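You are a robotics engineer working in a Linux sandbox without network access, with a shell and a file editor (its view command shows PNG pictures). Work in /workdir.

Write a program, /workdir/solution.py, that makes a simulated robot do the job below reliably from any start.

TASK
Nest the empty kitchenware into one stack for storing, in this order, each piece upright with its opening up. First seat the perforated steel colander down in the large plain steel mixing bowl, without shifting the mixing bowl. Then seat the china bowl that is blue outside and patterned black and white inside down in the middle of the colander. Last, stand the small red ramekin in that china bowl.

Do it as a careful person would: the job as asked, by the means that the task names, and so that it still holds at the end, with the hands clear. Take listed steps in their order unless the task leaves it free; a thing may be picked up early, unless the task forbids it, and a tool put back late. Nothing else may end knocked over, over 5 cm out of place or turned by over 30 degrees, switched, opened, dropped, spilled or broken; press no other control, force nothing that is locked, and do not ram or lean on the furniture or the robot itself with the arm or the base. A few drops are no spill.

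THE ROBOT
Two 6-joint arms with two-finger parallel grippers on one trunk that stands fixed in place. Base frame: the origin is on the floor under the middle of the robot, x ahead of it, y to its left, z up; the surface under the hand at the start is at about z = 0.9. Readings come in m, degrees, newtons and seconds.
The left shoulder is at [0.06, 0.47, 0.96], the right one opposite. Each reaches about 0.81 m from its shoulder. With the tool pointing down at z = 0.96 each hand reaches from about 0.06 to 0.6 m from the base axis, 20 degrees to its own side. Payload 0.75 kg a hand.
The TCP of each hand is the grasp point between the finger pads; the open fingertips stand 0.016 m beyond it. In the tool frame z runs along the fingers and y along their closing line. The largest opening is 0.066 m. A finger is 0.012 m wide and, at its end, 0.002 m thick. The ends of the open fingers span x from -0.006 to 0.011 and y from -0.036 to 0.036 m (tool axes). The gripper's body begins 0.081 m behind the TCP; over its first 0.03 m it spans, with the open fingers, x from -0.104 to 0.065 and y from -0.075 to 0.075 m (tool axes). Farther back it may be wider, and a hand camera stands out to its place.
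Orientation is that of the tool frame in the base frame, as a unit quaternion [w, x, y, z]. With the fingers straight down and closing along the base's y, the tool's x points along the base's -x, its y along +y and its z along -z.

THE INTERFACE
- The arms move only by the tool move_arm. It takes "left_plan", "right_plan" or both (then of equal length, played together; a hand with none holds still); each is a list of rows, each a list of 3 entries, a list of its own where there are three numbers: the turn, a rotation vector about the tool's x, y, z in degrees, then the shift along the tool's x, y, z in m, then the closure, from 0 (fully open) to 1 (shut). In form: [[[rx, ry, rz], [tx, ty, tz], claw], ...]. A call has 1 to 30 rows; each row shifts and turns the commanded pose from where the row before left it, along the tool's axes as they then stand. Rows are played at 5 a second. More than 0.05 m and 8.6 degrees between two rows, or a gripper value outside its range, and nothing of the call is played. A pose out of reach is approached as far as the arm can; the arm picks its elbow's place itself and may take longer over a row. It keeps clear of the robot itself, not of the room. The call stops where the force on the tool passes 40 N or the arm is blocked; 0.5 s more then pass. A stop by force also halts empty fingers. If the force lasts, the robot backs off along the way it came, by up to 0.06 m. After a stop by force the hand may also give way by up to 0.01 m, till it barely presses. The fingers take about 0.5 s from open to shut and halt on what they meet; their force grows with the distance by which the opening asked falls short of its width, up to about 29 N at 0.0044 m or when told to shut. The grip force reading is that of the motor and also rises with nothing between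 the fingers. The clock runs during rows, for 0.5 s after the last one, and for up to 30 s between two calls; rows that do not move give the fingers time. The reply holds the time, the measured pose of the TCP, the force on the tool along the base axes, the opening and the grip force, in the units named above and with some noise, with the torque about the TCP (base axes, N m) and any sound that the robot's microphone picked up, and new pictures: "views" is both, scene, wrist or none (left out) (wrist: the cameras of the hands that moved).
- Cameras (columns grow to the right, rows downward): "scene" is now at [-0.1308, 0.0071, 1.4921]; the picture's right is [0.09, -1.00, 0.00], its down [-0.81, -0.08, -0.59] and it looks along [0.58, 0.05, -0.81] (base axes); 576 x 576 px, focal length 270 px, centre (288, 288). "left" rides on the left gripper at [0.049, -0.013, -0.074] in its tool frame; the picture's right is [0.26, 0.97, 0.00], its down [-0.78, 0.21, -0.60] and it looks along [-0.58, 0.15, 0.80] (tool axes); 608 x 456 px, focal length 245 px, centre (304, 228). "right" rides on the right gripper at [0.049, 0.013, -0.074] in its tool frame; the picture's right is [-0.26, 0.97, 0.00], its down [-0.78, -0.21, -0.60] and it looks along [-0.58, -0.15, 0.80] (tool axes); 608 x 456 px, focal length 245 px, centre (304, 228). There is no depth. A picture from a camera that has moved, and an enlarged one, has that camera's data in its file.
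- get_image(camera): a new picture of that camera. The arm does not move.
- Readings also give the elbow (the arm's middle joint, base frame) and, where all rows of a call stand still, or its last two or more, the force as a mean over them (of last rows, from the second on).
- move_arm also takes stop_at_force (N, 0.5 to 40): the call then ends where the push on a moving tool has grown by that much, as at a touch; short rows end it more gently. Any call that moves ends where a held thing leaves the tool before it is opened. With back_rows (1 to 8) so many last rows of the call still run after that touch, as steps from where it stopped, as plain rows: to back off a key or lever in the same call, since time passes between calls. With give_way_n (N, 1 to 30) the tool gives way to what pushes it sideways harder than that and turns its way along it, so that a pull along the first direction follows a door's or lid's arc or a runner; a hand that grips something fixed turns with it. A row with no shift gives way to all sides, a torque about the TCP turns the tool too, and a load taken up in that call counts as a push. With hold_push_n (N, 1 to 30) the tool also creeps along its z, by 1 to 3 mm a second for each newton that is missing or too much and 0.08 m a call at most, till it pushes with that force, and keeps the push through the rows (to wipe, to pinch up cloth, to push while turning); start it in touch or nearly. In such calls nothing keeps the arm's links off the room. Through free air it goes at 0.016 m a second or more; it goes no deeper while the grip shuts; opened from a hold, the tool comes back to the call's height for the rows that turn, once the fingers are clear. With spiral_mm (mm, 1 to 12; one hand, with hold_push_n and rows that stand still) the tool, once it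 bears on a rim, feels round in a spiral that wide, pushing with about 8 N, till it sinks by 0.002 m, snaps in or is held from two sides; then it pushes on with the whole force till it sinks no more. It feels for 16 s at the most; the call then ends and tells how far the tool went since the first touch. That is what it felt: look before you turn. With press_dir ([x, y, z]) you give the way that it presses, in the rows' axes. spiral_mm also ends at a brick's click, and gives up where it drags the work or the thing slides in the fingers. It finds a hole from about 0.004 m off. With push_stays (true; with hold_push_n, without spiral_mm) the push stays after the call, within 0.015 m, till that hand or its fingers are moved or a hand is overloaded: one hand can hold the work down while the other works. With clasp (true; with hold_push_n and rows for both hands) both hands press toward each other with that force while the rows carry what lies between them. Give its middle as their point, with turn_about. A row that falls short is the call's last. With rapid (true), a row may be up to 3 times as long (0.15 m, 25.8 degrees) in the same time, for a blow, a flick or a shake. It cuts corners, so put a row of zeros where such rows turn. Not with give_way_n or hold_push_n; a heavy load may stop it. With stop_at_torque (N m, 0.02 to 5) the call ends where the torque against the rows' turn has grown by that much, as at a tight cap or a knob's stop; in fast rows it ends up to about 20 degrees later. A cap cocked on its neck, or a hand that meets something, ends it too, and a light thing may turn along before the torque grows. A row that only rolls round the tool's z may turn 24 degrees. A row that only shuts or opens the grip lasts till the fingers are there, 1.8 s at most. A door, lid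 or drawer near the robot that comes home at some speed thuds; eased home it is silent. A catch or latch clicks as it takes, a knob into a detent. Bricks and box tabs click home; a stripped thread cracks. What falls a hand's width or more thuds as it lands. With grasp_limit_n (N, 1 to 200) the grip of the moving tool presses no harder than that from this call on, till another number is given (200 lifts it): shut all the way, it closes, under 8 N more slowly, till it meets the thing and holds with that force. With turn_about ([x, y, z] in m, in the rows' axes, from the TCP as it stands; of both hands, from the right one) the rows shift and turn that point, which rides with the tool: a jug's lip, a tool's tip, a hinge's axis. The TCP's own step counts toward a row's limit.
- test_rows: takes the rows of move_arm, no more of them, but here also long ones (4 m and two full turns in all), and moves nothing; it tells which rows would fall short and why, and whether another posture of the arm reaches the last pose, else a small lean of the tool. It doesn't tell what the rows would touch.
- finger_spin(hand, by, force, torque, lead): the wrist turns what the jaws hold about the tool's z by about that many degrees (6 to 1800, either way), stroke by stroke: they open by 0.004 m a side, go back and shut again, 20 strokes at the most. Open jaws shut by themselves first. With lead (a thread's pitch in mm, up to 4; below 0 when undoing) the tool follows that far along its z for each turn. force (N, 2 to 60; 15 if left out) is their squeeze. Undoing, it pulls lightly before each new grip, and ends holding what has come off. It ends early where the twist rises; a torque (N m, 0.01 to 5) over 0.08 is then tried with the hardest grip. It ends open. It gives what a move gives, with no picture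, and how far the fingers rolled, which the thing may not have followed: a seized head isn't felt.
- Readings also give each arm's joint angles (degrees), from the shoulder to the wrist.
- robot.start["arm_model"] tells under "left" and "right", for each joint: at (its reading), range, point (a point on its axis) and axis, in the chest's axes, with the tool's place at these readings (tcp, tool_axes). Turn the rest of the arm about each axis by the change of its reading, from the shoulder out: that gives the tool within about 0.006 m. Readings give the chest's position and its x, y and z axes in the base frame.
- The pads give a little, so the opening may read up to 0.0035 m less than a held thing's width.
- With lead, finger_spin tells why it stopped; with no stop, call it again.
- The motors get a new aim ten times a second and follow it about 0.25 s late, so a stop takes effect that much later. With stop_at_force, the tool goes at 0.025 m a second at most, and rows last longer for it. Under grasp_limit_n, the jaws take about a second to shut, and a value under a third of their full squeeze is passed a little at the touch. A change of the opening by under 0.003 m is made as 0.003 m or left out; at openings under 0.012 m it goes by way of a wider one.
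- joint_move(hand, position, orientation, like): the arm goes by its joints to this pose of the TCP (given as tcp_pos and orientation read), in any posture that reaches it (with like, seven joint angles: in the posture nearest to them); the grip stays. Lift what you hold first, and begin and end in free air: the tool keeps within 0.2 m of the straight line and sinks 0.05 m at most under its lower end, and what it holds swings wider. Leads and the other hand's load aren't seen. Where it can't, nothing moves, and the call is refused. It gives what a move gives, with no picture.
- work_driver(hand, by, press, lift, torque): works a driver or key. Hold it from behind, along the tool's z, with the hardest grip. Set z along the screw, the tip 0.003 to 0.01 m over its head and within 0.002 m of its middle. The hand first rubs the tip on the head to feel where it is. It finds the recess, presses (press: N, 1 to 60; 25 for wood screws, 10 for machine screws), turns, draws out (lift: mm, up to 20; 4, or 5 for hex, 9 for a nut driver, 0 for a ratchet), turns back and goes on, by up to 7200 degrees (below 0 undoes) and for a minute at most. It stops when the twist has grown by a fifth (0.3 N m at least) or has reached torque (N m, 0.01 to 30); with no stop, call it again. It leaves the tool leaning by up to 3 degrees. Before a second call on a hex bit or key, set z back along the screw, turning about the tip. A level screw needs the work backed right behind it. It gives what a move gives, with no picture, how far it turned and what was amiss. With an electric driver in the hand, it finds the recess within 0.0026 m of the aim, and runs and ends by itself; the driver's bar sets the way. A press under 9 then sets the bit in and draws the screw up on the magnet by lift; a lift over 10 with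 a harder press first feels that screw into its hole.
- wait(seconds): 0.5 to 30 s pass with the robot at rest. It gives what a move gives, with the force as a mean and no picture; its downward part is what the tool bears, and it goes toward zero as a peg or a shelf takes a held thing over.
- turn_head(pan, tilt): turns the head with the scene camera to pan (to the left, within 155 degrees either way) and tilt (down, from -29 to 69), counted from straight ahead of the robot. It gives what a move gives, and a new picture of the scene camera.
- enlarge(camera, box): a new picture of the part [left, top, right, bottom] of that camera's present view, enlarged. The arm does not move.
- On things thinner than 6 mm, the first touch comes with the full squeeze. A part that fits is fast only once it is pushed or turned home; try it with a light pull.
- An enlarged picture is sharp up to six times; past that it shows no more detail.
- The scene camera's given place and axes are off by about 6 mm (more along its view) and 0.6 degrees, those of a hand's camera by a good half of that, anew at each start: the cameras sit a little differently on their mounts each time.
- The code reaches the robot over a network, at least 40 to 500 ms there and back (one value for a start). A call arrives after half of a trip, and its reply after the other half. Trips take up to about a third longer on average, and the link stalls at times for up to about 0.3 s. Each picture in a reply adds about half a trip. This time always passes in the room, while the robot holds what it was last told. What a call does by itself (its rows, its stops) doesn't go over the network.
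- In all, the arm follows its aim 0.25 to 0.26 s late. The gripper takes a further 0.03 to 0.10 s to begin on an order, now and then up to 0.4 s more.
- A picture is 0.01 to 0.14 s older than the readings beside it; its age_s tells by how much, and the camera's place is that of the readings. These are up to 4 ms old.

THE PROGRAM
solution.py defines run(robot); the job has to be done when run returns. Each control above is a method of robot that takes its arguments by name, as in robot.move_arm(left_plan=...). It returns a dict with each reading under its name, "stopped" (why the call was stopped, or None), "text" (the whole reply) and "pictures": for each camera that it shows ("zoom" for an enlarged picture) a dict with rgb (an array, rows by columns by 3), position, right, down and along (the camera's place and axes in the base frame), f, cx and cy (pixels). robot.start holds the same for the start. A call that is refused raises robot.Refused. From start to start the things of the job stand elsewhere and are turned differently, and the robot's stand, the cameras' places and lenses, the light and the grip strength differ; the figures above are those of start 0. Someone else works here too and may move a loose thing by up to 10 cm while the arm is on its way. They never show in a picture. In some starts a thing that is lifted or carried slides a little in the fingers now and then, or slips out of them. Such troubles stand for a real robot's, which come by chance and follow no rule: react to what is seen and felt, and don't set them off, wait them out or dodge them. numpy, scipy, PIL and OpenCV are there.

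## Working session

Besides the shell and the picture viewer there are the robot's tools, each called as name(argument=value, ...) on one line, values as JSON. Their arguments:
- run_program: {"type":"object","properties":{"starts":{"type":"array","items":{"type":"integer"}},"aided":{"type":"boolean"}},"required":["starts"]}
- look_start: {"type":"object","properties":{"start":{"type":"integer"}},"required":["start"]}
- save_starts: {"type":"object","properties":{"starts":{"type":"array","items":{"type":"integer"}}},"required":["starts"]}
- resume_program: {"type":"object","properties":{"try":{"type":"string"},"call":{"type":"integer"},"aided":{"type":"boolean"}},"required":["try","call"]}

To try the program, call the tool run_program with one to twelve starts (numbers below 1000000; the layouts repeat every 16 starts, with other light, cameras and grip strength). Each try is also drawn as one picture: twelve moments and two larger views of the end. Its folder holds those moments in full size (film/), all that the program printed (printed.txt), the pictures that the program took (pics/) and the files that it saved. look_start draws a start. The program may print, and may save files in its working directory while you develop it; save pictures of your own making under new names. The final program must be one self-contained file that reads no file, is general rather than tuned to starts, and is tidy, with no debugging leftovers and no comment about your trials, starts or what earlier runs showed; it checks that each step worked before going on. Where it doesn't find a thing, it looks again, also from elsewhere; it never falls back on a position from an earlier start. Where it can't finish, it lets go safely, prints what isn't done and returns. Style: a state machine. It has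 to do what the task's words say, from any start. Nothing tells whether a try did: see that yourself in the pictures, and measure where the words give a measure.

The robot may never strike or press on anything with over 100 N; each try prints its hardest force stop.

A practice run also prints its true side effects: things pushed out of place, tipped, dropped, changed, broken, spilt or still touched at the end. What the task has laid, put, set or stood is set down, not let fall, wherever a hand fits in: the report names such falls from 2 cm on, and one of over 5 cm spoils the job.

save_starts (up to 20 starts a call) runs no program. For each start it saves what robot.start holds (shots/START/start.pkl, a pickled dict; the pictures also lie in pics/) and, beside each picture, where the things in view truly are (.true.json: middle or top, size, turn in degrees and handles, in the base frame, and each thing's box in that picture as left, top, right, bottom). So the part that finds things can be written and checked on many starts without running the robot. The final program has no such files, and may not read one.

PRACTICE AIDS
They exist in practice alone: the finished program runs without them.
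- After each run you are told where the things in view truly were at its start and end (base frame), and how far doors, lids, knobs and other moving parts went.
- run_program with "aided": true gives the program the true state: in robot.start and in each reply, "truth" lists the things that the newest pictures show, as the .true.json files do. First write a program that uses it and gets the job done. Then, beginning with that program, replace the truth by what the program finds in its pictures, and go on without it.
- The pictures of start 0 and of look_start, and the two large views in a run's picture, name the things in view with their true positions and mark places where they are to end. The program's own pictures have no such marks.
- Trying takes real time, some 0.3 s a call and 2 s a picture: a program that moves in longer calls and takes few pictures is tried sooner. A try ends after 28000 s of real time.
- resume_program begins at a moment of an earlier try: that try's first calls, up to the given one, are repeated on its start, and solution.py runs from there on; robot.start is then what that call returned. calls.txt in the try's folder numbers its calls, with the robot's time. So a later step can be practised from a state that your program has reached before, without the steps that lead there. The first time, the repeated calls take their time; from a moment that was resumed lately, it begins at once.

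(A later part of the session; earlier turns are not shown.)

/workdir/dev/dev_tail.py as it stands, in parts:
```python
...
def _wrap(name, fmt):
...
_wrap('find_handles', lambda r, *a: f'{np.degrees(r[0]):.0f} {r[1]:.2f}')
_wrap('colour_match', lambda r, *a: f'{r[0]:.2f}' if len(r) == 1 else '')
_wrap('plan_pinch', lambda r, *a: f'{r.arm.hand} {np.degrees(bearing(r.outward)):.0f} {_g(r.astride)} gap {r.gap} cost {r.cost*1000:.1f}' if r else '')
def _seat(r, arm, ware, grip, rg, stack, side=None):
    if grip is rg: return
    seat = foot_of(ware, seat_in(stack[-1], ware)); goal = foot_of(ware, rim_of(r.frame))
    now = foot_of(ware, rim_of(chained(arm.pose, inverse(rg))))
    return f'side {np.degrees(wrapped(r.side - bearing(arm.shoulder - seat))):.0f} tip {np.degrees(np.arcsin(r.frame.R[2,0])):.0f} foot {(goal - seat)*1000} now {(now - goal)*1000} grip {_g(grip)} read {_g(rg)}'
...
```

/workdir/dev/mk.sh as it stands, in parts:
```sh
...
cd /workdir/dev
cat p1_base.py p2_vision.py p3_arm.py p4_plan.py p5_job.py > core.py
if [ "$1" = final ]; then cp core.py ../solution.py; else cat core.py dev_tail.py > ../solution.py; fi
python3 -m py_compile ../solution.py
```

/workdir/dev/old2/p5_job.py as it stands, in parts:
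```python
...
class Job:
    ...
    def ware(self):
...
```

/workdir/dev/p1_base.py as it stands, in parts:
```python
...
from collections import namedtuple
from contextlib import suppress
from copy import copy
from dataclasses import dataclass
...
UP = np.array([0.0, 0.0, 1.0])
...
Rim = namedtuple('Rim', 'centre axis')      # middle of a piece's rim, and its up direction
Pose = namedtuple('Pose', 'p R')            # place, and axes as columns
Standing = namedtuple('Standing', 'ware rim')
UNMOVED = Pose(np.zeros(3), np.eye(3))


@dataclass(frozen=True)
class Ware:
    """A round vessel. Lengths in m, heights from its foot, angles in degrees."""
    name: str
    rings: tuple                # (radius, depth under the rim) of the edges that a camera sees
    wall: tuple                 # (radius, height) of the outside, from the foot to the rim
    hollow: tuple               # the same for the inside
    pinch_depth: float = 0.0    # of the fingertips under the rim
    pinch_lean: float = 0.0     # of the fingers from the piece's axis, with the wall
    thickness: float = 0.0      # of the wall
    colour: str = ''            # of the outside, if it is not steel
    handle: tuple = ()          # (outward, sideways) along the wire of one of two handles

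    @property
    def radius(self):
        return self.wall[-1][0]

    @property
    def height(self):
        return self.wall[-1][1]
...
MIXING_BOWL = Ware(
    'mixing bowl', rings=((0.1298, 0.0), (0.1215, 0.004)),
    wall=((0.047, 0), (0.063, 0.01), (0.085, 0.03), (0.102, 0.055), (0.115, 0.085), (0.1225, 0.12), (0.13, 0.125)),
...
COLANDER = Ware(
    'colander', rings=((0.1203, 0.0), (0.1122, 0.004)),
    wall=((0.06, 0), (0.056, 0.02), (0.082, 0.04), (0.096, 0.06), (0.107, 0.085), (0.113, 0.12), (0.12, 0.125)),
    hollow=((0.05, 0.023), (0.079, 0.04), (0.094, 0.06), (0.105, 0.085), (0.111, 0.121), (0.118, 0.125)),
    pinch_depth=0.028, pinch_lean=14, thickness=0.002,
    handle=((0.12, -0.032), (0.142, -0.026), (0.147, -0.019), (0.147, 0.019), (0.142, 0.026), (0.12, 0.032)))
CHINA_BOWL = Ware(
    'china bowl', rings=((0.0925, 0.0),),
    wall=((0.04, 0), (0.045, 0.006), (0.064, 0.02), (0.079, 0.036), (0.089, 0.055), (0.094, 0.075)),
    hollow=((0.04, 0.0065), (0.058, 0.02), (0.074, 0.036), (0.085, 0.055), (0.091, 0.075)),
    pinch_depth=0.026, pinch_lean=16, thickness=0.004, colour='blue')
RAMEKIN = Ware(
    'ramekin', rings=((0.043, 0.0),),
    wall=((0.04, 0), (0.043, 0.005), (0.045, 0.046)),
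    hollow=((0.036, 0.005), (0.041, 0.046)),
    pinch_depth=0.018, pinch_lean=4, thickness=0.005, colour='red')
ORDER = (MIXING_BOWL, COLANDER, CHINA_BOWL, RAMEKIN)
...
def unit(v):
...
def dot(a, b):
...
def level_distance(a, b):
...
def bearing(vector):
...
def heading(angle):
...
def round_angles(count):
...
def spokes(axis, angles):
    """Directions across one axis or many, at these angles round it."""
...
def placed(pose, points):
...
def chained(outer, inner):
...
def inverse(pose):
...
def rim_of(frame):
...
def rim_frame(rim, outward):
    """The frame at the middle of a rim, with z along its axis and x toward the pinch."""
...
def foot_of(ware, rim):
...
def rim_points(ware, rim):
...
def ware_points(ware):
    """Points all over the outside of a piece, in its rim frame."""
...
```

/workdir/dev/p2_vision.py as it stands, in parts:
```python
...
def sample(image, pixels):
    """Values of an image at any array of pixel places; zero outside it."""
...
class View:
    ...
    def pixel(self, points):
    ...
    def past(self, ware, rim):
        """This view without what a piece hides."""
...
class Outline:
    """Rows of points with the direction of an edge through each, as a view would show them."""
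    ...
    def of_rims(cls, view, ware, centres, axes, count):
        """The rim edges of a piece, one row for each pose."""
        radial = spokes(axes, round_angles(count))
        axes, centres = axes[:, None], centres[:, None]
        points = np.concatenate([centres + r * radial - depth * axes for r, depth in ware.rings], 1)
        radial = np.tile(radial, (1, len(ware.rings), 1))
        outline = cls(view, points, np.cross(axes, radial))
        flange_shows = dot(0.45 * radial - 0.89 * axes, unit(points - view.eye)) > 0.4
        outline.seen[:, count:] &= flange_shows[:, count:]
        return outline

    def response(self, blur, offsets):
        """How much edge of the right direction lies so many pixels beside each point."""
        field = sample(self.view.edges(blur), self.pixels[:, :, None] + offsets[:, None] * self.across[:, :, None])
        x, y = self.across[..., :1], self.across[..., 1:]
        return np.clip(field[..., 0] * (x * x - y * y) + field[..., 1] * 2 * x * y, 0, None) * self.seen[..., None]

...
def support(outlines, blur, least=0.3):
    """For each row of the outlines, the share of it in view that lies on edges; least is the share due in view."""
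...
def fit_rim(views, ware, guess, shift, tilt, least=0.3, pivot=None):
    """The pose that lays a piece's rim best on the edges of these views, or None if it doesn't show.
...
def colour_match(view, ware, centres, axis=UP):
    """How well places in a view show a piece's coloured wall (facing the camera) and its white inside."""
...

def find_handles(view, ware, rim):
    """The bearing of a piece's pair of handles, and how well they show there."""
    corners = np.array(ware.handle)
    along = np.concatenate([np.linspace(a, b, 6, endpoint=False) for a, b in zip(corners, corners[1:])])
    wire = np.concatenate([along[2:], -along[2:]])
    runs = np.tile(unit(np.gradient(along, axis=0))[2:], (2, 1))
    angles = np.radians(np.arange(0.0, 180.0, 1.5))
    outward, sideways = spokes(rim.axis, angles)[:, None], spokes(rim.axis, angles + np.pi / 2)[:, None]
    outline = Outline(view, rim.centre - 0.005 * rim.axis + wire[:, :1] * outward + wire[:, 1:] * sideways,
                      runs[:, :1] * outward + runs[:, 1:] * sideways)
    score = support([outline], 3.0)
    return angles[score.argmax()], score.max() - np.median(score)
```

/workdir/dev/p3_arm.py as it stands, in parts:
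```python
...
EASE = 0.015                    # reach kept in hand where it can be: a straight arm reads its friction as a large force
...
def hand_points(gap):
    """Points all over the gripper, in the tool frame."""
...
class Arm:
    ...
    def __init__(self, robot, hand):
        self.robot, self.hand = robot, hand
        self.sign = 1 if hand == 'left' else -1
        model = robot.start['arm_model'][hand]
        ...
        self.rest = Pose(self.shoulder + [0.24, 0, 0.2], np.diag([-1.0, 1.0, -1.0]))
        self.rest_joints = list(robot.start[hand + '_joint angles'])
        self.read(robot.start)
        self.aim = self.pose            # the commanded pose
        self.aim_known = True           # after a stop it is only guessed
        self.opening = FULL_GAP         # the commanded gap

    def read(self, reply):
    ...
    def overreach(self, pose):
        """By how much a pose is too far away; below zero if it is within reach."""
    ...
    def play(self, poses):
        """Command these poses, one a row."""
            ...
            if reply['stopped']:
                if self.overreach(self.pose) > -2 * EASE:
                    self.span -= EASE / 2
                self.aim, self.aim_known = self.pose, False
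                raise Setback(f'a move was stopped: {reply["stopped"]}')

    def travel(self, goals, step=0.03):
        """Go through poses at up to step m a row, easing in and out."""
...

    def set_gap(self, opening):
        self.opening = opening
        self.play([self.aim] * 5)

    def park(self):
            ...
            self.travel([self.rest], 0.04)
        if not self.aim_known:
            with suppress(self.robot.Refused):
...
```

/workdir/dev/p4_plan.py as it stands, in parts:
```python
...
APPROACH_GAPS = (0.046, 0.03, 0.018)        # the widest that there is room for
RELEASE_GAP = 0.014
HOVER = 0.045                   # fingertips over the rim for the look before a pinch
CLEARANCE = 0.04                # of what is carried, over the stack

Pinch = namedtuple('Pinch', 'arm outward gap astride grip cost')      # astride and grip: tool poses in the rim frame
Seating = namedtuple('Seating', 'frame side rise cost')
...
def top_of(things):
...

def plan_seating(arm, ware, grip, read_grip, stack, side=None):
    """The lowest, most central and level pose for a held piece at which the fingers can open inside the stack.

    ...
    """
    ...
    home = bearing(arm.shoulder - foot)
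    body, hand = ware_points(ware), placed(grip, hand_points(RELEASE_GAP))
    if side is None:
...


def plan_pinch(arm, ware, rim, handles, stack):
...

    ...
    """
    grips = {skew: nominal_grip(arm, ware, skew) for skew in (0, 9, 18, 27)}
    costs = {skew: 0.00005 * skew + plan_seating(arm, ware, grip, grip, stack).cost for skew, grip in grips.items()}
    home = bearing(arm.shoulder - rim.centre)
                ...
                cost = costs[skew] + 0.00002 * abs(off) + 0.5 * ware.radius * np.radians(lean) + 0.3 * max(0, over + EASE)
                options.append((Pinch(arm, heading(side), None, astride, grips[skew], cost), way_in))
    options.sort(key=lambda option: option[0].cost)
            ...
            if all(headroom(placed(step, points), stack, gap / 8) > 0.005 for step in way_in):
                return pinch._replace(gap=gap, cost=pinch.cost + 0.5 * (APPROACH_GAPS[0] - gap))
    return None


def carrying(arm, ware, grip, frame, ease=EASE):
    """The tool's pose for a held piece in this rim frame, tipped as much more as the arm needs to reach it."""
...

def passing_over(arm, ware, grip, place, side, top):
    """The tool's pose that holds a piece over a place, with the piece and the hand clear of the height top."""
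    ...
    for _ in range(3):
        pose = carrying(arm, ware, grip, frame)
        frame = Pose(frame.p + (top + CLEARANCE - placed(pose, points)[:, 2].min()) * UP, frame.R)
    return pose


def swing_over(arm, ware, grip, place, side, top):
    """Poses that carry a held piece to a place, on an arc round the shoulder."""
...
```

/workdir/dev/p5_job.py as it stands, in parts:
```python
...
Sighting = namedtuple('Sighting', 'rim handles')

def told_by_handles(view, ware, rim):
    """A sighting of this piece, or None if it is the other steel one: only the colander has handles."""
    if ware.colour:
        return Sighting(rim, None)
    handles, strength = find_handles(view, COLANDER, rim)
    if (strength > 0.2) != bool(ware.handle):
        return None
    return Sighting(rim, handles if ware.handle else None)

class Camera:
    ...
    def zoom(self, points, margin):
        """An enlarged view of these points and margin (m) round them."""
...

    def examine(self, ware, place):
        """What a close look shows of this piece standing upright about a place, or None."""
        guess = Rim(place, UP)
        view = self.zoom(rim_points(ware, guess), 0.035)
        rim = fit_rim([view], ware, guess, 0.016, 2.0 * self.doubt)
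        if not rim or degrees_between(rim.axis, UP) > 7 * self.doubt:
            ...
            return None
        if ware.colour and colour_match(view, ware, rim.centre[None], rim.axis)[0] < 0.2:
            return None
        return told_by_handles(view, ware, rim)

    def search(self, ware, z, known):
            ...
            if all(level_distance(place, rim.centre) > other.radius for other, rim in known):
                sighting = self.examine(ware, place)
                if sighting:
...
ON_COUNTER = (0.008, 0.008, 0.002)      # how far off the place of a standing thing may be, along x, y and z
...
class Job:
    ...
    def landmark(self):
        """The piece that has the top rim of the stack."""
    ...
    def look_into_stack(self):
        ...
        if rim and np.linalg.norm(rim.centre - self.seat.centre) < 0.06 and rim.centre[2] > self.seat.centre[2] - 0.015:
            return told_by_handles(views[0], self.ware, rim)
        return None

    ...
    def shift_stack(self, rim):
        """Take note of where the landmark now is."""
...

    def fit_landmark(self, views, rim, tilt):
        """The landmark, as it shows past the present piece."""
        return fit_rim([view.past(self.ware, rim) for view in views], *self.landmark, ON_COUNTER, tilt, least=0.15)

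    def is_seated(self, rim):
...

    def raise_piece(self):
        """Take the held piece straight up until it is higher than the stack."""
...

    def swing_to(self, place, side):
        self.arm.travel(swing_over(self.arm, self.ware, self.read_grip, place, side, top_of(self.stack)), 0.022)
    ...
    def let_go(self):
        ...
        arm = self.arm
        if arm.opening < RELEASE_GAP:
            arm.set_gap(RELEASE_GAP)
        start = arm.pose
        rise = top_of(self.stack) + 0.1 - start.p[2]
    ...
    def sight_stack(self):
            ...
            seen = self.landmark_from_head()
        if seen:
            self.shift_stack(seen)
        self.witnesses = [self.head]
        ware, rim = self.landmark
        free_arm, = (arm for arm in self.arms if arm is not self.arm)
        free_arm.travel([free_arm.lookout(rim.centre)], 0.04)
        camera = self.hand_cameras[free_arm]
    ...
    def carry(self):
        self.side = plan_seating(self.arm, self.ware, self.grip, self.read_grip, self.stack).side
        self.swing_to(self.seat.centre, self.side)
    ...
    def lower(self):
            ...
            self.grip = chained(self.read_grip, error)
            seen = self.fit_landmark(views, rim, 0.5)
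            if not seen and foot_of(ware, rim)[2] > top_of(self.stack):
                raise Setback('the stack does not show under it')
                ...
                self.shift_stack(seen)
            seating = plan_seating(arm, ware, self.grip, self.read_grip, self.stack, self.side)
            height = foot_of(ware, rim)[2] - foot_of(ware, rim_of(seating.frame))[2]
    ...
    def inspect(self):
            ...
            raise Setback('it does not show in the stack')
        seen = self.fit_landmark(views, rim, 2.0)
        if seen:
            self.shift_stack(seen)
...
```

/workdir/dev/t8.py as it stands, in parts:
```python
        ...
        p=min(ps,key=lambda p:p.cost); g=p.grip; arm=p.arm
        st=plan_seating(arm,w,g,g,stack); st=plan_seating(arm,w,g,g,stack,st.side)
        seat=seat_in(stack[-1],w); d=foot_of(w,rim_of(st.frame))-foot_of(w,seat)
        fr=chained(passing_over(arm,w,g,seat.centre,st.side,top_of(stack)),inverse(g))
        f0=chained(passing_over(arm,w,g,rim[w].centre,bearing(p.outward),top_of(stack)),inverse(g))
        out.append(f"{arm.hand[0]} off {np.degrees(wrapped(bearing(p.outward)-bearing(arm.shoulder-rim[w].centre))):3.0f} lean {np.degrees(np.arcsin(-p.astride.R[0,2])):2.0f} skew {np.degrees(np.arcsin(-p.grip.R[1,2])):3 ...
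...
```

```bash
cd /workdir/dev && python3 - <<'E'
s=open('p1_base.py').read()
s=s.replace("from contextlib import suppress\n","from contextlib import suppress\n")
s=s.replace('''UNMOVED = Pose(np.zeros(3), np.eye(3))
''','''UNMOVED = Pose(np.zeros(3), np.eye(3))

# A round edge, depth under the rim. It shows from where the way to the eye has more than
# the given share of the direction (outward, upward).
Ring = namedtuple('Ring', 'radius depth outward upward share', defaults=(0.0, 0.0, 0.0, -1.0))
''')
s=s.replace("    rings: tuple                # (radius, depth under the rim) of the edges that a camera sees\n","    rings: tuple                # the edges that a camera sees\n")
s=s.replace("    thickness: float = 0.0      # of the wall\n","    thickness: float = 0.0      # of the wall\n    release_gap: float = 0.0    # how far the fingers open inside the stack\n")
s=s.replace("rings=((0.1298, 0.0), (0.1215, 0.004)),","rings=(Ring(0.1298), Ring(0.1215, 0.004, -0.45, 0.89, 0.4)),")
s=s.replace("rings=((0.1203, 0.0), (0.1122, 0.004)),","rings=(Ring(0.1203), Ring(0.1122, 0.004, -0.45, 0.89, 0.4)),")
s=s.replace("rings=((0.0925, 0.0),),","rings=(Ring(0.0925),),")
s=s.replace("rings=((0.043, 0.0),),","rings=(Ring(0.043), Ring(0.0418, 0.046, 1.0, 0.0, 0.15)),")
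s=s.replace("pinch_depth=0.028, pinch_lean=14, thickness=0.002,","pinch_depth=0.026, pinch_lean=14, thickness=0.002, release_gap=0.034,")
s=s.replace("thickness=0.004, colour='blue'","thickness=0.004, release_gap=0.014, colour='blue'")
s=s.replace("thickness=0.005, colour='red'","thickness=0.005, release_gap=0.024, colour='red'")
s=s.rstrip('\n')+'''


def handle_points(ware, angle):
    """Points along the wire of both handles in the rim frame, if one of them is at this angle from its x."""
    corners = np.array(ware.handle)
    wire = np.concatenate([np.linspace(a, b, 6, endpoint=False) for a, b in zip(corners, corners[1:])])[2:]
    wire = np.concatenate([wire, -wire])
    return wire[:, :1] * heading(angle) + wire[:, 1:] * heading(angle + np.pi / 2) - 0.005 * UP
'''
open('p1_base.py','w').write(s)

s=open('p2_vision.py').read()
a=s.index("        radial = spokes(axes, round_angles(count))\n        axes, centres"); b=s.index("    def response(")
s=s[:a]+'''        radial = np.tile(spokes(axes, round_angles(count)), (1, len(ware.rings), 1))
        radius, depth, outward, upward, share = np.repeat(np.array(ware.rings), count, 0).T[..., None]
        axes = axes[:, None]
        points = centres[:, None] + radius * radial - depth * axes
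        outline = cls(view, points, np.cross(axes, radial))
        outline.seen &= dot(outward * radial + upward * axes, unit(view.eye - points)) > share[:, 0]
        return outline

'''+s[b:]
a=s.index("def find_handles")
s=s[:a]+'''def looks_like_steel(view, ware, rim):
    """Steel mirrors the room, so it is not much brighter inside than the picture as a whole."""
    inside = np.concatenate([rim.centre + part * ware.radius * spokes(rim.axis, round_angles(24)) for part in (0.3, 0.5, 0.7)])
    return np.median(sample(view.rgb, view.pixel(inside))) < 2.4 * np.median(view.rgb)


def find_handles(view, ware, rim):
    """The bearing of a piece's pair of handles, and how well they show there."""
    angles = np.radians(np.arange(0.0, 180.0, 1.5))
    wires = placed(rim_frame(rim, heading(0)), np.array([handle_points(ware, angle) for angle in angles]))
    runs = np.gradient(wires.reshape(len(angles), 2, -1, 3), axis=2).reshape(wires.shape)
    score = support([Outline(view, wires, unit(runs))], 3.0)
    return angles[score.argmax()], score.max() - np.median(score)
'''
open('p2_vision.py','w').write(s)

s=open('p3_arm.py').read()
s=s.replace("        self.rest_joints = list(robot.start[hand + '_joint angles'])\n","")
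s=s.replace("        self.aim_known = True           # after a stop it is only guessed\n","")
s=s.replace('''                if self.overreach(self.pose) > -2 * EASE:
                    self.span -= EASE / 2
                self.aim, self.aim_known = self.pose, False
''','''                slipped = self.opening == 0 and not self.holding
                if not slipped and self.overreach(self.pose) > -2 * EASE:
                    self.span -= EASE / 2
                self.aim = self.pose
''')
a=s.index("        if not self.aim_known:")
s=s[:a]
s=s.replace('''    def set_gap(self, opening):
        self.opening = opening
        self.play([self.aim] * 5)
''','''    def set_gap(self, opening):
        self.opening = opening
        self.play([self.aim] * 5)
''')
open('p3_arm.py','w').write(s)

s=open('p4_plan.py').read()
s=s.replace("RELEASE_GAP = 0.014\n","")
s=s.replace("Pinch = namedtuple('Pinch', 'arm outward gap astride grip cost')      # astride and grip: tool poses in the rim frame",
"# astride and grip are the tool's poses in the rim frame before and after the fingers shut, body the piece's points there.\nPinch = namedtuple('Pinch', 'arm outward astride grip cost gap body', defaults=(None, None))")
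s=s.replace("def plan_seating(arm, ware, grip, read_grip, stack, side=None):","def plan_seating(arm, ware, body, grip, read_grip, stack, side=None):")
s=s.replace("    body, hand = ware_points(ware), placed(grip, hand_points(RELEASE_GAP))","    hand = placed(grip, hand_points(ware.release_gap))")
s=s.replace("    grips = {skew: nominal_grip","    body = ware_points(ware)\n    grips = {skew: nominal_grip")
s=s.replace("plan_seating(arm, ware, grip, grip, stack).cost","plan_seating(arm, ware, body, grip, grip, stack).cost")
s=s.replace("Pinch(arm, heading(side), None, astride, grips[skew], cost)","Pinch(arm, heading(side), astride, grips[skew], cost)")
s=s.replace('''                return pinch._replace(gap=gap, cost=pinch.cost + 0.5 * (APPROACH_GAPS[0] - gap))
''','''                if ware.handle:
                    body = np.concatenate([body, handle_points(ware, handles - bearing(pinch.outward))])
                return pinch._replace(cost=pinch.cost + 0.5 * (APPROACH_GAPS[0] - gap), gap=gap, body=body)
''')
s=s.replace('''def passing_over(arm, ware, grip, place, side, top):''','''def passing_over(arm, ware, grip, place, side, top, ease=EASE):''')
s=s.replace("        pose = carrying(arm, ware, grip, frame)\n","        pose = carrying(arm, ware, grip, frame, ease)\n")
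s=s.replace('''def swing_over(''','''def rise_over(arm, ware, grip, stack):
    """Poses that lift a held piece higher than the stack; where the reach is short, toward the shoulder."""
    start = chained(arm.pose, inverse(grip))
    middle, side = start.p - ware.height / 2 * start.R[:, 2], bearing(start.R[:, 0])
    bottom, top = foot_of(ware, rim_of(start))[2], top_of(stack)
    inward = heading(bearing(arm.shoulder - middle))
    poses = []
    for z in np.linspace(min(bottom, top), top, 4):
        level = passing_over(arm, ware, grip, middle, side, z, ease=-np.inf)
        place = middle + inward * np.clip(1.2 * (arm.overreach(level) + EASE), 0, 0.7 * max(0, z + CLEARANCE - bottom))
        if any(level_distance(place, rim.centre) < other.extent + ware.extent + CLEARANCE for other, rim in stack):
            place = middle
        poses.append(passing_over(arm, ware, grip, place, side, z))
    return poses


def swing_over(''')
open('p4_plan.py','w').write(s)

s=open('p5_job.py').read()
s=s.replace('''def told_by_handles(view, ware, rim):
    """A sighting of this piece, or None if it is the other steel one: only the colander has handles."""
    if ware.colour:
        return Sighting(rim, None)
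    handles, strength = find_handles(view, COLANDER, rim)
    if (strength > 0.2) != bool(ware.handle):
        return None
''','''def steel_sighting(view, ware, rim):
    """A sighting of this steel piece, or None if the rim is another's: only the colander has handles."""
    handles, strength = find_handles(view, COLANDER, rim)
    if (strength > 0.38) != bool(ware.handle) or not looks_like_steel(view, ware, rim):
        return None
''')
s=s.replace('''    def examine(self, ware, place):
        """What a close look shows of this piece standing upright about a place, or None."""
        guess = Rim(place, UP)
        view = self.zoom(rim_points(ware, guess), 0.035)
''','''    def examine(self, ware, place, known):
        """What a close look, past the known pieces, shows of this piece standing upright about a place, or None."""
        guess = Rim(place, UP)
        view = self.zoom(rim_points(ware, guess), 0.035)
        for other in known:
            if level_distance(other.rim.centre, view.eye) < level_distance(place, view.eye):
                view = view.past(*other)
''')
s=s.replace('''        if ware.colour and colour_match(view, ware, rim.centre[None], rim.axis)[0] < 0.2:
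            return None
        return told_by_handles(view, ware, rim)
''','''        if not ware.colour:
            return steel_sighting(view, ware, rim)
        return Sighting(rim, None) if colour_match(view, ware, rim.centre[None], rim.axis)[0] > 0.3 else None
''')
s=s.replace("sighting = self.examine(ware, place)","sighting = self.examine(ware, place, known)")
s=s.replace("            return told_by_handles(views[0], self.ware, rim)\n","            return Sighting(rim, None) if self.ware.colour else steel_sighting(views[0], self.ware, rim)\n")
s=s.replace('''        return fit_rim([view.past(self.ware, rim) for view in views], *self.landmark, ON_COUNTER, tilt, least=0.15)
''','''        views = [view.past(self.ware, rim) for view in views]
        return fit_rim(views, self.landmark.ware, guess, ON_COUNTER, tilt, least=0.15)
''')
s=s.replace("    def fit_landmark(self, views, rim, tilt):","    def fit_landmark(self, views, rim, guess, tilt):")
s=s.replace("seen = self.fit_landmark(views, rim, 0.5)","seen = self.fit_landmark(views, rim, self.landmark.rim, 0.5)")
s=s.replace('''        seen = self.fit_landmark(views, rim, 2.0)
''','''        before = self.landmark.rim
        under = Rim(np.r_[rim.centre[:2], before.centre[2]], before.axis)
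        seen = self.fit_landmark(views, rim, before, 2.0) or self.fit_landmark(views, rim, under, 2.0)
''')
s=s.replace('''        if seen:
            self.shift_stack(seen)
            if self.landmark.ware is COLANDER:
''','''        if seen:
            if level_distance(seen.centre, before.centre) > 0.015:
                print('The mixing bowl has shifted.')
            self.shift_stack(seen)
            if self.landmark.ware is COLANDER:
''')
a=s.index("    def raise_piece(self):"); b=s.index("    def swing_to(")
s=s[:a]+'''    def seating(self, side=None):
        return plan_seating(self.arm, self.ware, self.pinch.body, self.grip, self.read_grip, self.stack, side)

    def raise_piece(self):
        self.arm.travel(rise_over(self.arm, self.ware, self.read_grip, self.stack), 0.014)

'''+s[b:]
s=s.replace("self.side = plan_seating(self.arm, self.ware, self.grip, self.read_grip, self.stack).side","self.side = self.seating().side")
s=s.replace("seating = plan_seating(arm, ware, self.grip, self.read_grip, self.stack, self.side)","seating = self.seating(self.side)")
s=s.replace('''        if arm.opening < RELEASE_GAP:
            arm.set_gap(RELEASE_GAP)
''','''        if arm.opening == 0:
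            arm.set_gap(self.ware.release_gap)
''')
s=s.replace("            if not seen and foot_of(ware, rim)[2] > top_of(self.stack):","            if not seen and foot_of(ware, rim)[2] > top_of(self.stack) and self.setbacks < 3:")
open('p5_job.py','w').write(s)

s=open('dev_tail.py').read()
s=s.replace("def _seat(r, arm, ware, grip, rg, stack, side=None):","def _seat(r, arm, ware, body, grip, rg, stack, side=None):")
s=s.replace("_wrap('colour_match'","_wrap('looks_like_steel', lambda r, *a: '' if r else 'NO')\n_wrap('colour_match'")
open('dev_tail.py','w').write(s)
s=open('t8.py').read()
s=s.replace("st=plan_seating(arm,w,g,g,stack); st=plan_seating(arm,w,g,g,stack,st.side)","st=plan_seating(arm,w,p.body,g,g,stack); st=plan_seating(arm,w,p.body,g,g,stack,st.side)")
s=s.replace("f0=chained(passing_over(arm,w,g,rim[w].centre,bearing(p.outward),top_of(stack)),inverse(g))","arm.pose=chained(rim_frame(rim[w],p.outward),p.astride); f0=chained(rise_over(arm,w,g,stack)[-1],inverse(g))")
open('t8.py','w').write(s)
E
./mk.sh; python3 t8.py; python3 t14.py | grep -v "^chi\|^ram" | awk '{print $1,$2,$3,$8}' | tr '\n' ';'
```

```text
1629
 0 l off   0 lean 14 skew  -0 side   0 tip  5 dr  0 dz  9 top  0/ 0 | r off   0 lean 16 skew  -0 side   0 tip  8 dr  0 dz  6 top  0/ 8 | r off -10 lean  4 skew  18 side -40 tip  0 dr  0 dz  1 top  1/19 1.9
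 1 l off   0 lean 14 skew  -0 side   0 tip  5 dr  0 dz  9 top  0/11 | r off -25 lean 16 skew  -0 side   0 tip  8 dr  0 dz  6 top  0/ 0 | r off   0 lean  4 skew  -0 side   0 tip  0 dr  0 dz  0 top  1/ 0 1.8
 2 l off   0 lean 14 skew  -0 side   0 tip  5 dr  0 dz  9 top  0/ 3 | r off   0 lean 15 skew  18 side -20 tip  9 dr  0 dz  9 top  0/10 | r off -25 lean 29 skew  18 side -40 tip -7 dr -4 dz 13 top 18/26 1.8
 3 l off   0 lean 14 skew  -0 side   0 tip  5 dr  0 dz  9 top  0/15 | r off -15 lean 16 skew  -0 side   0 tip  8 dr  0 dz  6 top  0/ 0 | r off   0 lean  4 skew  -0 side   0 tip  0 dr  0 dz  0 top  1/ 0 1.8
 4 l off -15 lean 14 skew  -0 side   0 tip  5 dr  0 dz  9 top  0/ 0 | r off   0 lean 16 skew  -0 side   0 tip  8 dr  0 dz  6 top  0/ 7 | r off -40 lean  4 skew  18 side -40 tip  0 dr  0 dz  1 top  1/18 2.0
 5 l off   0 lean 14 skew  -0 side   0 tip  5 dr  0 dz  9 top  0/ 4 | r off   0 lean 16 skew  -0 side   0 tip  8 dr  0 dz  6 top  0/ 0 | r off   0 lean  4 skew  -0 side   0 tip  0 dr  0 dz  0 top  1/18 1.9
 6 l off   0 lean 14 skew  -0 side   0 tip -6 dr  0 dz 18 top  0/18 | r off   0 lean 16 skew  -0 side   0 tip  8 dr  0 dz  6 top  0/ 0 | r off -10 lean 13 skew   9 side   0 tip  0 dr  0 dz  0 top  1/ 0 1.8
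 7 l off   0 lean 14 skew  -0 side   0 tip -6 dr  0 dz 18 top  0/21 | r off   0 lean 16 skew  -0 side   0 tip  8 dr  0 dz  6 top  0/ 0 | r off   0 lean 10 skew  -0 side   0 tip  0 dr  0 dz  0 top 25/ 0 1.8
 8 l off   0 lean 14 skew  -0 side   0 tip  5 dr  0 dz  9 top  0/11 | r off   0 lean 16 skew  -0 side   0 tip  8 dr  0 dz  6 top  0/ 0 | r off -15 lean 10 skew   9 side   0 tip  0 dr  0 dz  0 top  1/ 9 1.8
 9 l off   0 lean 14 skew  -0 side   0 tip  5 dr  0 dz  9 top  0/ 4 | r off -20 lean 16 skew  -0 side   0 tip  8 dr  0 dz  6 top  0/ 0 | r off   0 lean 19 skew  -0 side   0 tip  0 dr  0 dz  0 top  9/18 1.8
10 l off   0 lean 14 skew  -0 side   0 tip  5 dr  0 dz  9 top  0/13 | r off -25 lean 16 skew  -0 side   0 tip  8 dr  0 dz  6 top  0/ 0 | r off -15 lean 13 skew   9 side   0 tip  0 dr  0 dz  0 top  1/ 0 1.9
11 l off   0 lean 14 skew  -0 side   0 tip  5 dr  0 dz  9 top  0/ 4 | r off   0 lean 16 skew  -0 side   0 tip  8 dr  0 dz  6 top  0/ 0 | r off -15 lean  4 skew   9 side -10 tip  0 dr  0 dz  0 top  1/16 1.9
12 l off   0 lean 14 skew  -0 side   0 tip  5 dr  0 dz  9 top  0/ 9 | r off   0 lean 16 skew  -0 side   0 tip  8 dr  0 dz  6 top  0/ 6 | r off -25 lean 15 skew  18 side -40 tip  0 dr  0 dz  1 top  4/17 1.9
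13 l off   0 lean 14 skew  -0 side   0 tip  5 dr  0 dz  9 top  0/ 4 | r off   0 lean 16 skew  -0 side   0 tip  8 dr  0 dz  6 top  0/ 0 | r off   0 lean  4 skew  -0 side   0 tip  0 dr  0 dz  0 top  1/18 1.9
14 l off   0 lean 14 skew  -0 side   0 tip  5 dr  0 dz  9 top  0/14 | r off   0 lean 15 skew  18 side -20 tip 10 dr  0 dz  8 top  0/ 9 | r off -40 lean  7 skew  18 side -30 tip -5 dr -4 dz  7 top  1/25 1.9
15 l off   0 lean 14 skew  -0 side   0 tip  5 dr  0 dz  9 top  0/11 | r off -30 lean 16 skew  -0 side   0 tip  8 dr  0 dz  6 top  0/ 0 | r off   0 lean  4 skew  -0 side   0 tip  0 dr  0 dz  0 top  0/ 9 1.9
col FALSE 7_10 0.21;col FALSE 7_15 0.26;col FALSE 7_9 0.24;col true 6_0 0.69;col true 6_2 0.74;col true 6_7 0.70;col true 7_1 0.75;col true 7_10 0.76;col true 7_11 0.73;col true 7_12 0.72;col true 7_13 0.71;col true 7_15 0.67;col true 7_3 0.73;col true 7_4 0.81;col true 7_5 0.73;col true 7_6 0.79;col true 7_8 0.72;col true 7_9 0.71;mix FALSE 7_1 0.26;mix true 6_0 0.12;mix true 6_2 0.11;mix true 6_7 0.11;mix true 7_1 0.21;mix true 7_10 0.12;mix true 7_11 0.16;mix true 7_12 0.10;mix true 7_13 0.12;mix true 7_15 0.15;mix true 7_3 0.14;mix true 7_4 0.14;mix true 7_5 0.11;mix true 7_6 0.14;mix true 7_8 0.16;mix true 7_9 0.16;
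```

```bash
cd /workdir; ls; ls dev; wc -l dev/p*.py dev/dev_tail.py; cat dev/mk.sh; cat dev/p1_base.py
```

```text
__pycache__
dev
pics
runs
shots
solution.py
start0
core.py
dev_tail.py
e1.py
e2.py
e3.py
fv.py
lib0.py
mk.sh
mont.py
old1
old2
p1_base.py
p2_vision.py
p3_arm.py
p4_plan.py
p5_job.py
rel.py
sh.py
summ.py
t1.py
t10.py
t11.py
t12.py
t13.py
t14.py
t15.py
t2.py
t3.py
t4.py
t5.py
t6.py
t7.py
t8.py
t9.py
tools.py
  190 dev/p1_base.py
  220 dev/p2_vision.py
  158 dev/p3_arm.py
  149 dev/p4_plan.py
  465 dev/p5_job.py
  102 dev/dev_tail.py
 1284 total
#!/bin/sh
cd /workdir/dev
cat p1_base.py p2_vision.py p3_arm.py p4_plan.py p5_job.py > core.py
if [ "$1" = final ]; then cp core.py ../solution.py; else cat core.py dev_tail.py > ../solution.py; fi
python3 -m py_compile ../solution.py
"""Nest the colander, the china bowl and the ramekin in the steel mixing bowl.

Every piece is round, so it is found by fitting its rim to a picture, and it is
carried by a pinch on the side of its rim that faces the shoulder.
"""
from collections import namedtuple
from contextlib import suppress
from copy import copy
from dataclasses import dataclass
from itertools import combinations, product

import cv2
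import numpy as np
from scipy.spatial.transform import Rotation

UP = np.array([0.0, 0.0, 1.0])
COUNTER_Z = 0.9
WORK_AREA = ((0.17, 0.86), (-0.66, 0.62))       # x and y limits of the search
FULL_GAP = 0.066
TIP = 0.016                     # fingertips beyond the TCP

Rim = namedtuple('Rim', 'centre axis')      # middle of a piece's rim, and its up direction
Pose = namedtuple('Pose', 'p R')            # place, and axes as columns
Standing = namedtuple('Standing', 'ware rim')
UNMOVED = Pose(np.zeros(3), np.eye(3))

# A round edge, depth under the rim. It shows from where the way to the eye has more than
# the given share of the direction (outward, upward).
Ring = namedtuple('Ring', 'radius depth outward upward share', defaults=(0.0, 0.0, 0.0, -1.0))


@dataclass(frozen=True)
class Ware:
    """A round vessel. Lengths in m, heights from its foot, angles in degrees."""
    name: str
    rings: tuple                # the edges that a camera sees
    wall: tuple                 # (radius, height) of the outside, from the foot to the rim
    hollow: tuple               # the same for the inside
    pinch_depth: float = 0.0    # of the fingertips under the rim
    pinch_lean: float = 0.0     # of the fingers from the piece's axis, with the wall
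    thickness: float = 0.0      # of the wall
    release_gap: float = 0.0    # how far the fingers open inside the stack
    colour: str = ''            # of the outside, if it is not steel
    handle: tuple = ()          # (outward, sideways) along the wire of one of two handles

    @property
    def radius(self):
        return self.wall[-1][0]

    @property
    def height(self):
        return self.wall[-1][1]

    @property
    def extent(self):
        return max([self.radius] + [np.hypot(*corner) for corner in self.handle])

    def radius_at(self, height):
        radii, heights = np.transpose(self.wall)
        return np.interp(height, heights, radii)

    def floor_at(self, radius):
        return np.interp(radius, *np.transpose(self.hollow))


MIXING_BOWL = Ware(
    'mixing bowl', rings=(Ring(0.1298), Ring(0.1215, 0.004, -0.45, 0.89, 0.4)),
    wall=((0.047, 0), (0.063, 0.01), (0.085, 0.03), (0.102, 0.055), (0.115, 0.085), (0.1225, 0.12), (0.13, 0.125)),
    hollow=((0.045, 0.002), (0.06, 0.0095), (0.083, 0.03), (0.1, 0.055), (0.113, 0.085), (0.121, 0.121), (0.128, 0.125)))
COLANDER = Ware(
    'colander', rings=(Ring(0.1203), Ring(0.1122, 0.004, -0.45, 0.89, 0.4)),
    wall=((0.06, 0), (0.056, 0.02), (0.082, 0.04), (0.096, 0.06), (0.107, 0.085), (0.113, 0.12), (0.12, 0.125)),
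    hollow=((0.05, 0.023), (0.079, 0.04), (0.094, 0.06), (0.105, 0.085), (0.111, 0.121), (0.118, 0.125)),
    pinch_depth=0.026, pinch_lean=14, thickness=0.002, release_gap=0.034,
    handle=((0.12, -0.032), (0.142, -0.026), (0.147, -0.019), (0.147, 0.019), (0.142, 0.026), (0.12, 0.032)))
CHINA_BOWL = Ware(
    'china bowl', rings=(Ring(0.0925),),
    wall=((0.04, 0), (0.045, 0.006), (0.064, 0.02), (0.079, 0.036), (0.089, 0.055), (0.094, 0.075)),
    hollow=((0.04, 0.0065), (0.058, 0.02), (0.074, 0.036), (0.085, 0.055), (0.091, 0.075)),
    pinch_depth=0.026, pinch_lean=16, thickness=0.004, release_gap=0.014, colour='blue')
RAMEKIN = Ware(
    'ramekin', rings=(Ring(0.043), Ring(0.0418, 0.046, 1.0, 0.0, 0.15)),
    wall=((0.04, 0), (0.043, 0.005), (0.045, 0.046)),
    hollow=((0.036, 0.005), (0.041, 0.046)),
    pinch_depth=0.018, pinch_lean=4, thickness=0.005, release_gap=0.024, colour='red')
ORDER = (MIXING_BOWL, COLANDER, CHINA_BOWL, RAMEKIN)


# ---------------------------------------------------------------- geometry

def unit(v):
    return v / np.maximum(np.linalg.norm(v, axis=-1, keepdims=True), 1e-12)


def dot(a, b):
    return np.sum(a * b, axis=-1)


def level_distance(a, b):
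    return np.linalg.norm((a - b)[..., :2], axis=-1)


def turn(vector):
    return Rotation.from_rotvec(vector).as_matrix()


def turn_vector(matrix):
    return Rotation.from_matrix(matrix).as_rotvec()


def degrees_between(a, b):
    return np.degrees(np.arccos(np.clip(dot(a, b), -1, 1)))


def swing(a, b):
    """The least rotation that takes the direction a to b."""
    return turn(unit(np.cross(a, b)) * np.radians(degrees_between(a, b)))


def wrapped(angle):
    return (angle + np.pi) % (2 * np.pi) - np.pi


def bearing(vector):
    return np.arctan2(vector[1], vector[0])


def heading(angle):
    return np.array([np.cos(angle), np.sin(angle), 0.0])


def round_angles(count):
    return np.arange(count) * 2 * np.pi / count


def plane_axes(axis):
    """Two directions across an axis; the base's x and y for an upright one."""
    first = unit(np.cross([0.0, 1.0, 1e-6], axis))
    return first, np.cross(axis, first)


def spokes(axis, angles):
    """Directions across one axis or many, at these angles round it."""
    first, second = plane_axes(axis)
    return np.cos(angles)[:, None] * first[..., None, :] + np.sin(angles)[:, None] * second[..., None, :]


def placed(pose, points):
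    return pose.p + points @ pose.R.T


def chained(outer, inner):
    return Pose(placed(outer, inner.p), outer.R @ inner.R)


def inverse(pose):
    return Pose(-pose.R.T @ pose.p, pose.R.T)


def rim_of(frame):
    return Rim(frame.p, frame.R[:, 2])


def rim_frame(rim, outward):
    """The frame at the middle of a rim, with z along its axis and x toward the pinch."""
    x = unit(outward - rim.axis * (outward @ rim.axis))
    return Pose(rim.centre, np.column_stack([x, np.cross(rim.axis, x), rim.axis]))


def foot_of(ware, rim):
    return rim.centre - ware.height * rim.axis


def rim_points(ware, rim):
    return rim.centre + ware.extent * spokes(rim.axis, round_angles(24))


def ware_points(ware):
    """Points all over the outside of a piece, in its rim frame."""
    heights = np.unique(np.r_[np.arange(0, ware.height, 0.005), np.array(ware.wall)[:, 1]])
    rings = ware.radius_at(heights)[:, None, None] * spokes(UP, round_angles(36))
    return (rings + (heights - ware.height)[:, None, None] * UP).reshape(-1, 3)


def handle_points(ware, angle):
    """Points along the wire of both handles in the rim frame, if one of them is at this angle from its x."""
    corners = np.array(ware.handle)
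    wire = np.concatenate([np.linspace(a, b, 6, endpoint=False) for a, b in zip(corners, corners[1:])])[2:]
    wire = np.concatenate([wire, -wire])
    return wire[:, :1] * heading(angle) + wire[:, 1:] * heading(angle + np.pi / 2) - 0.005 * UP
```

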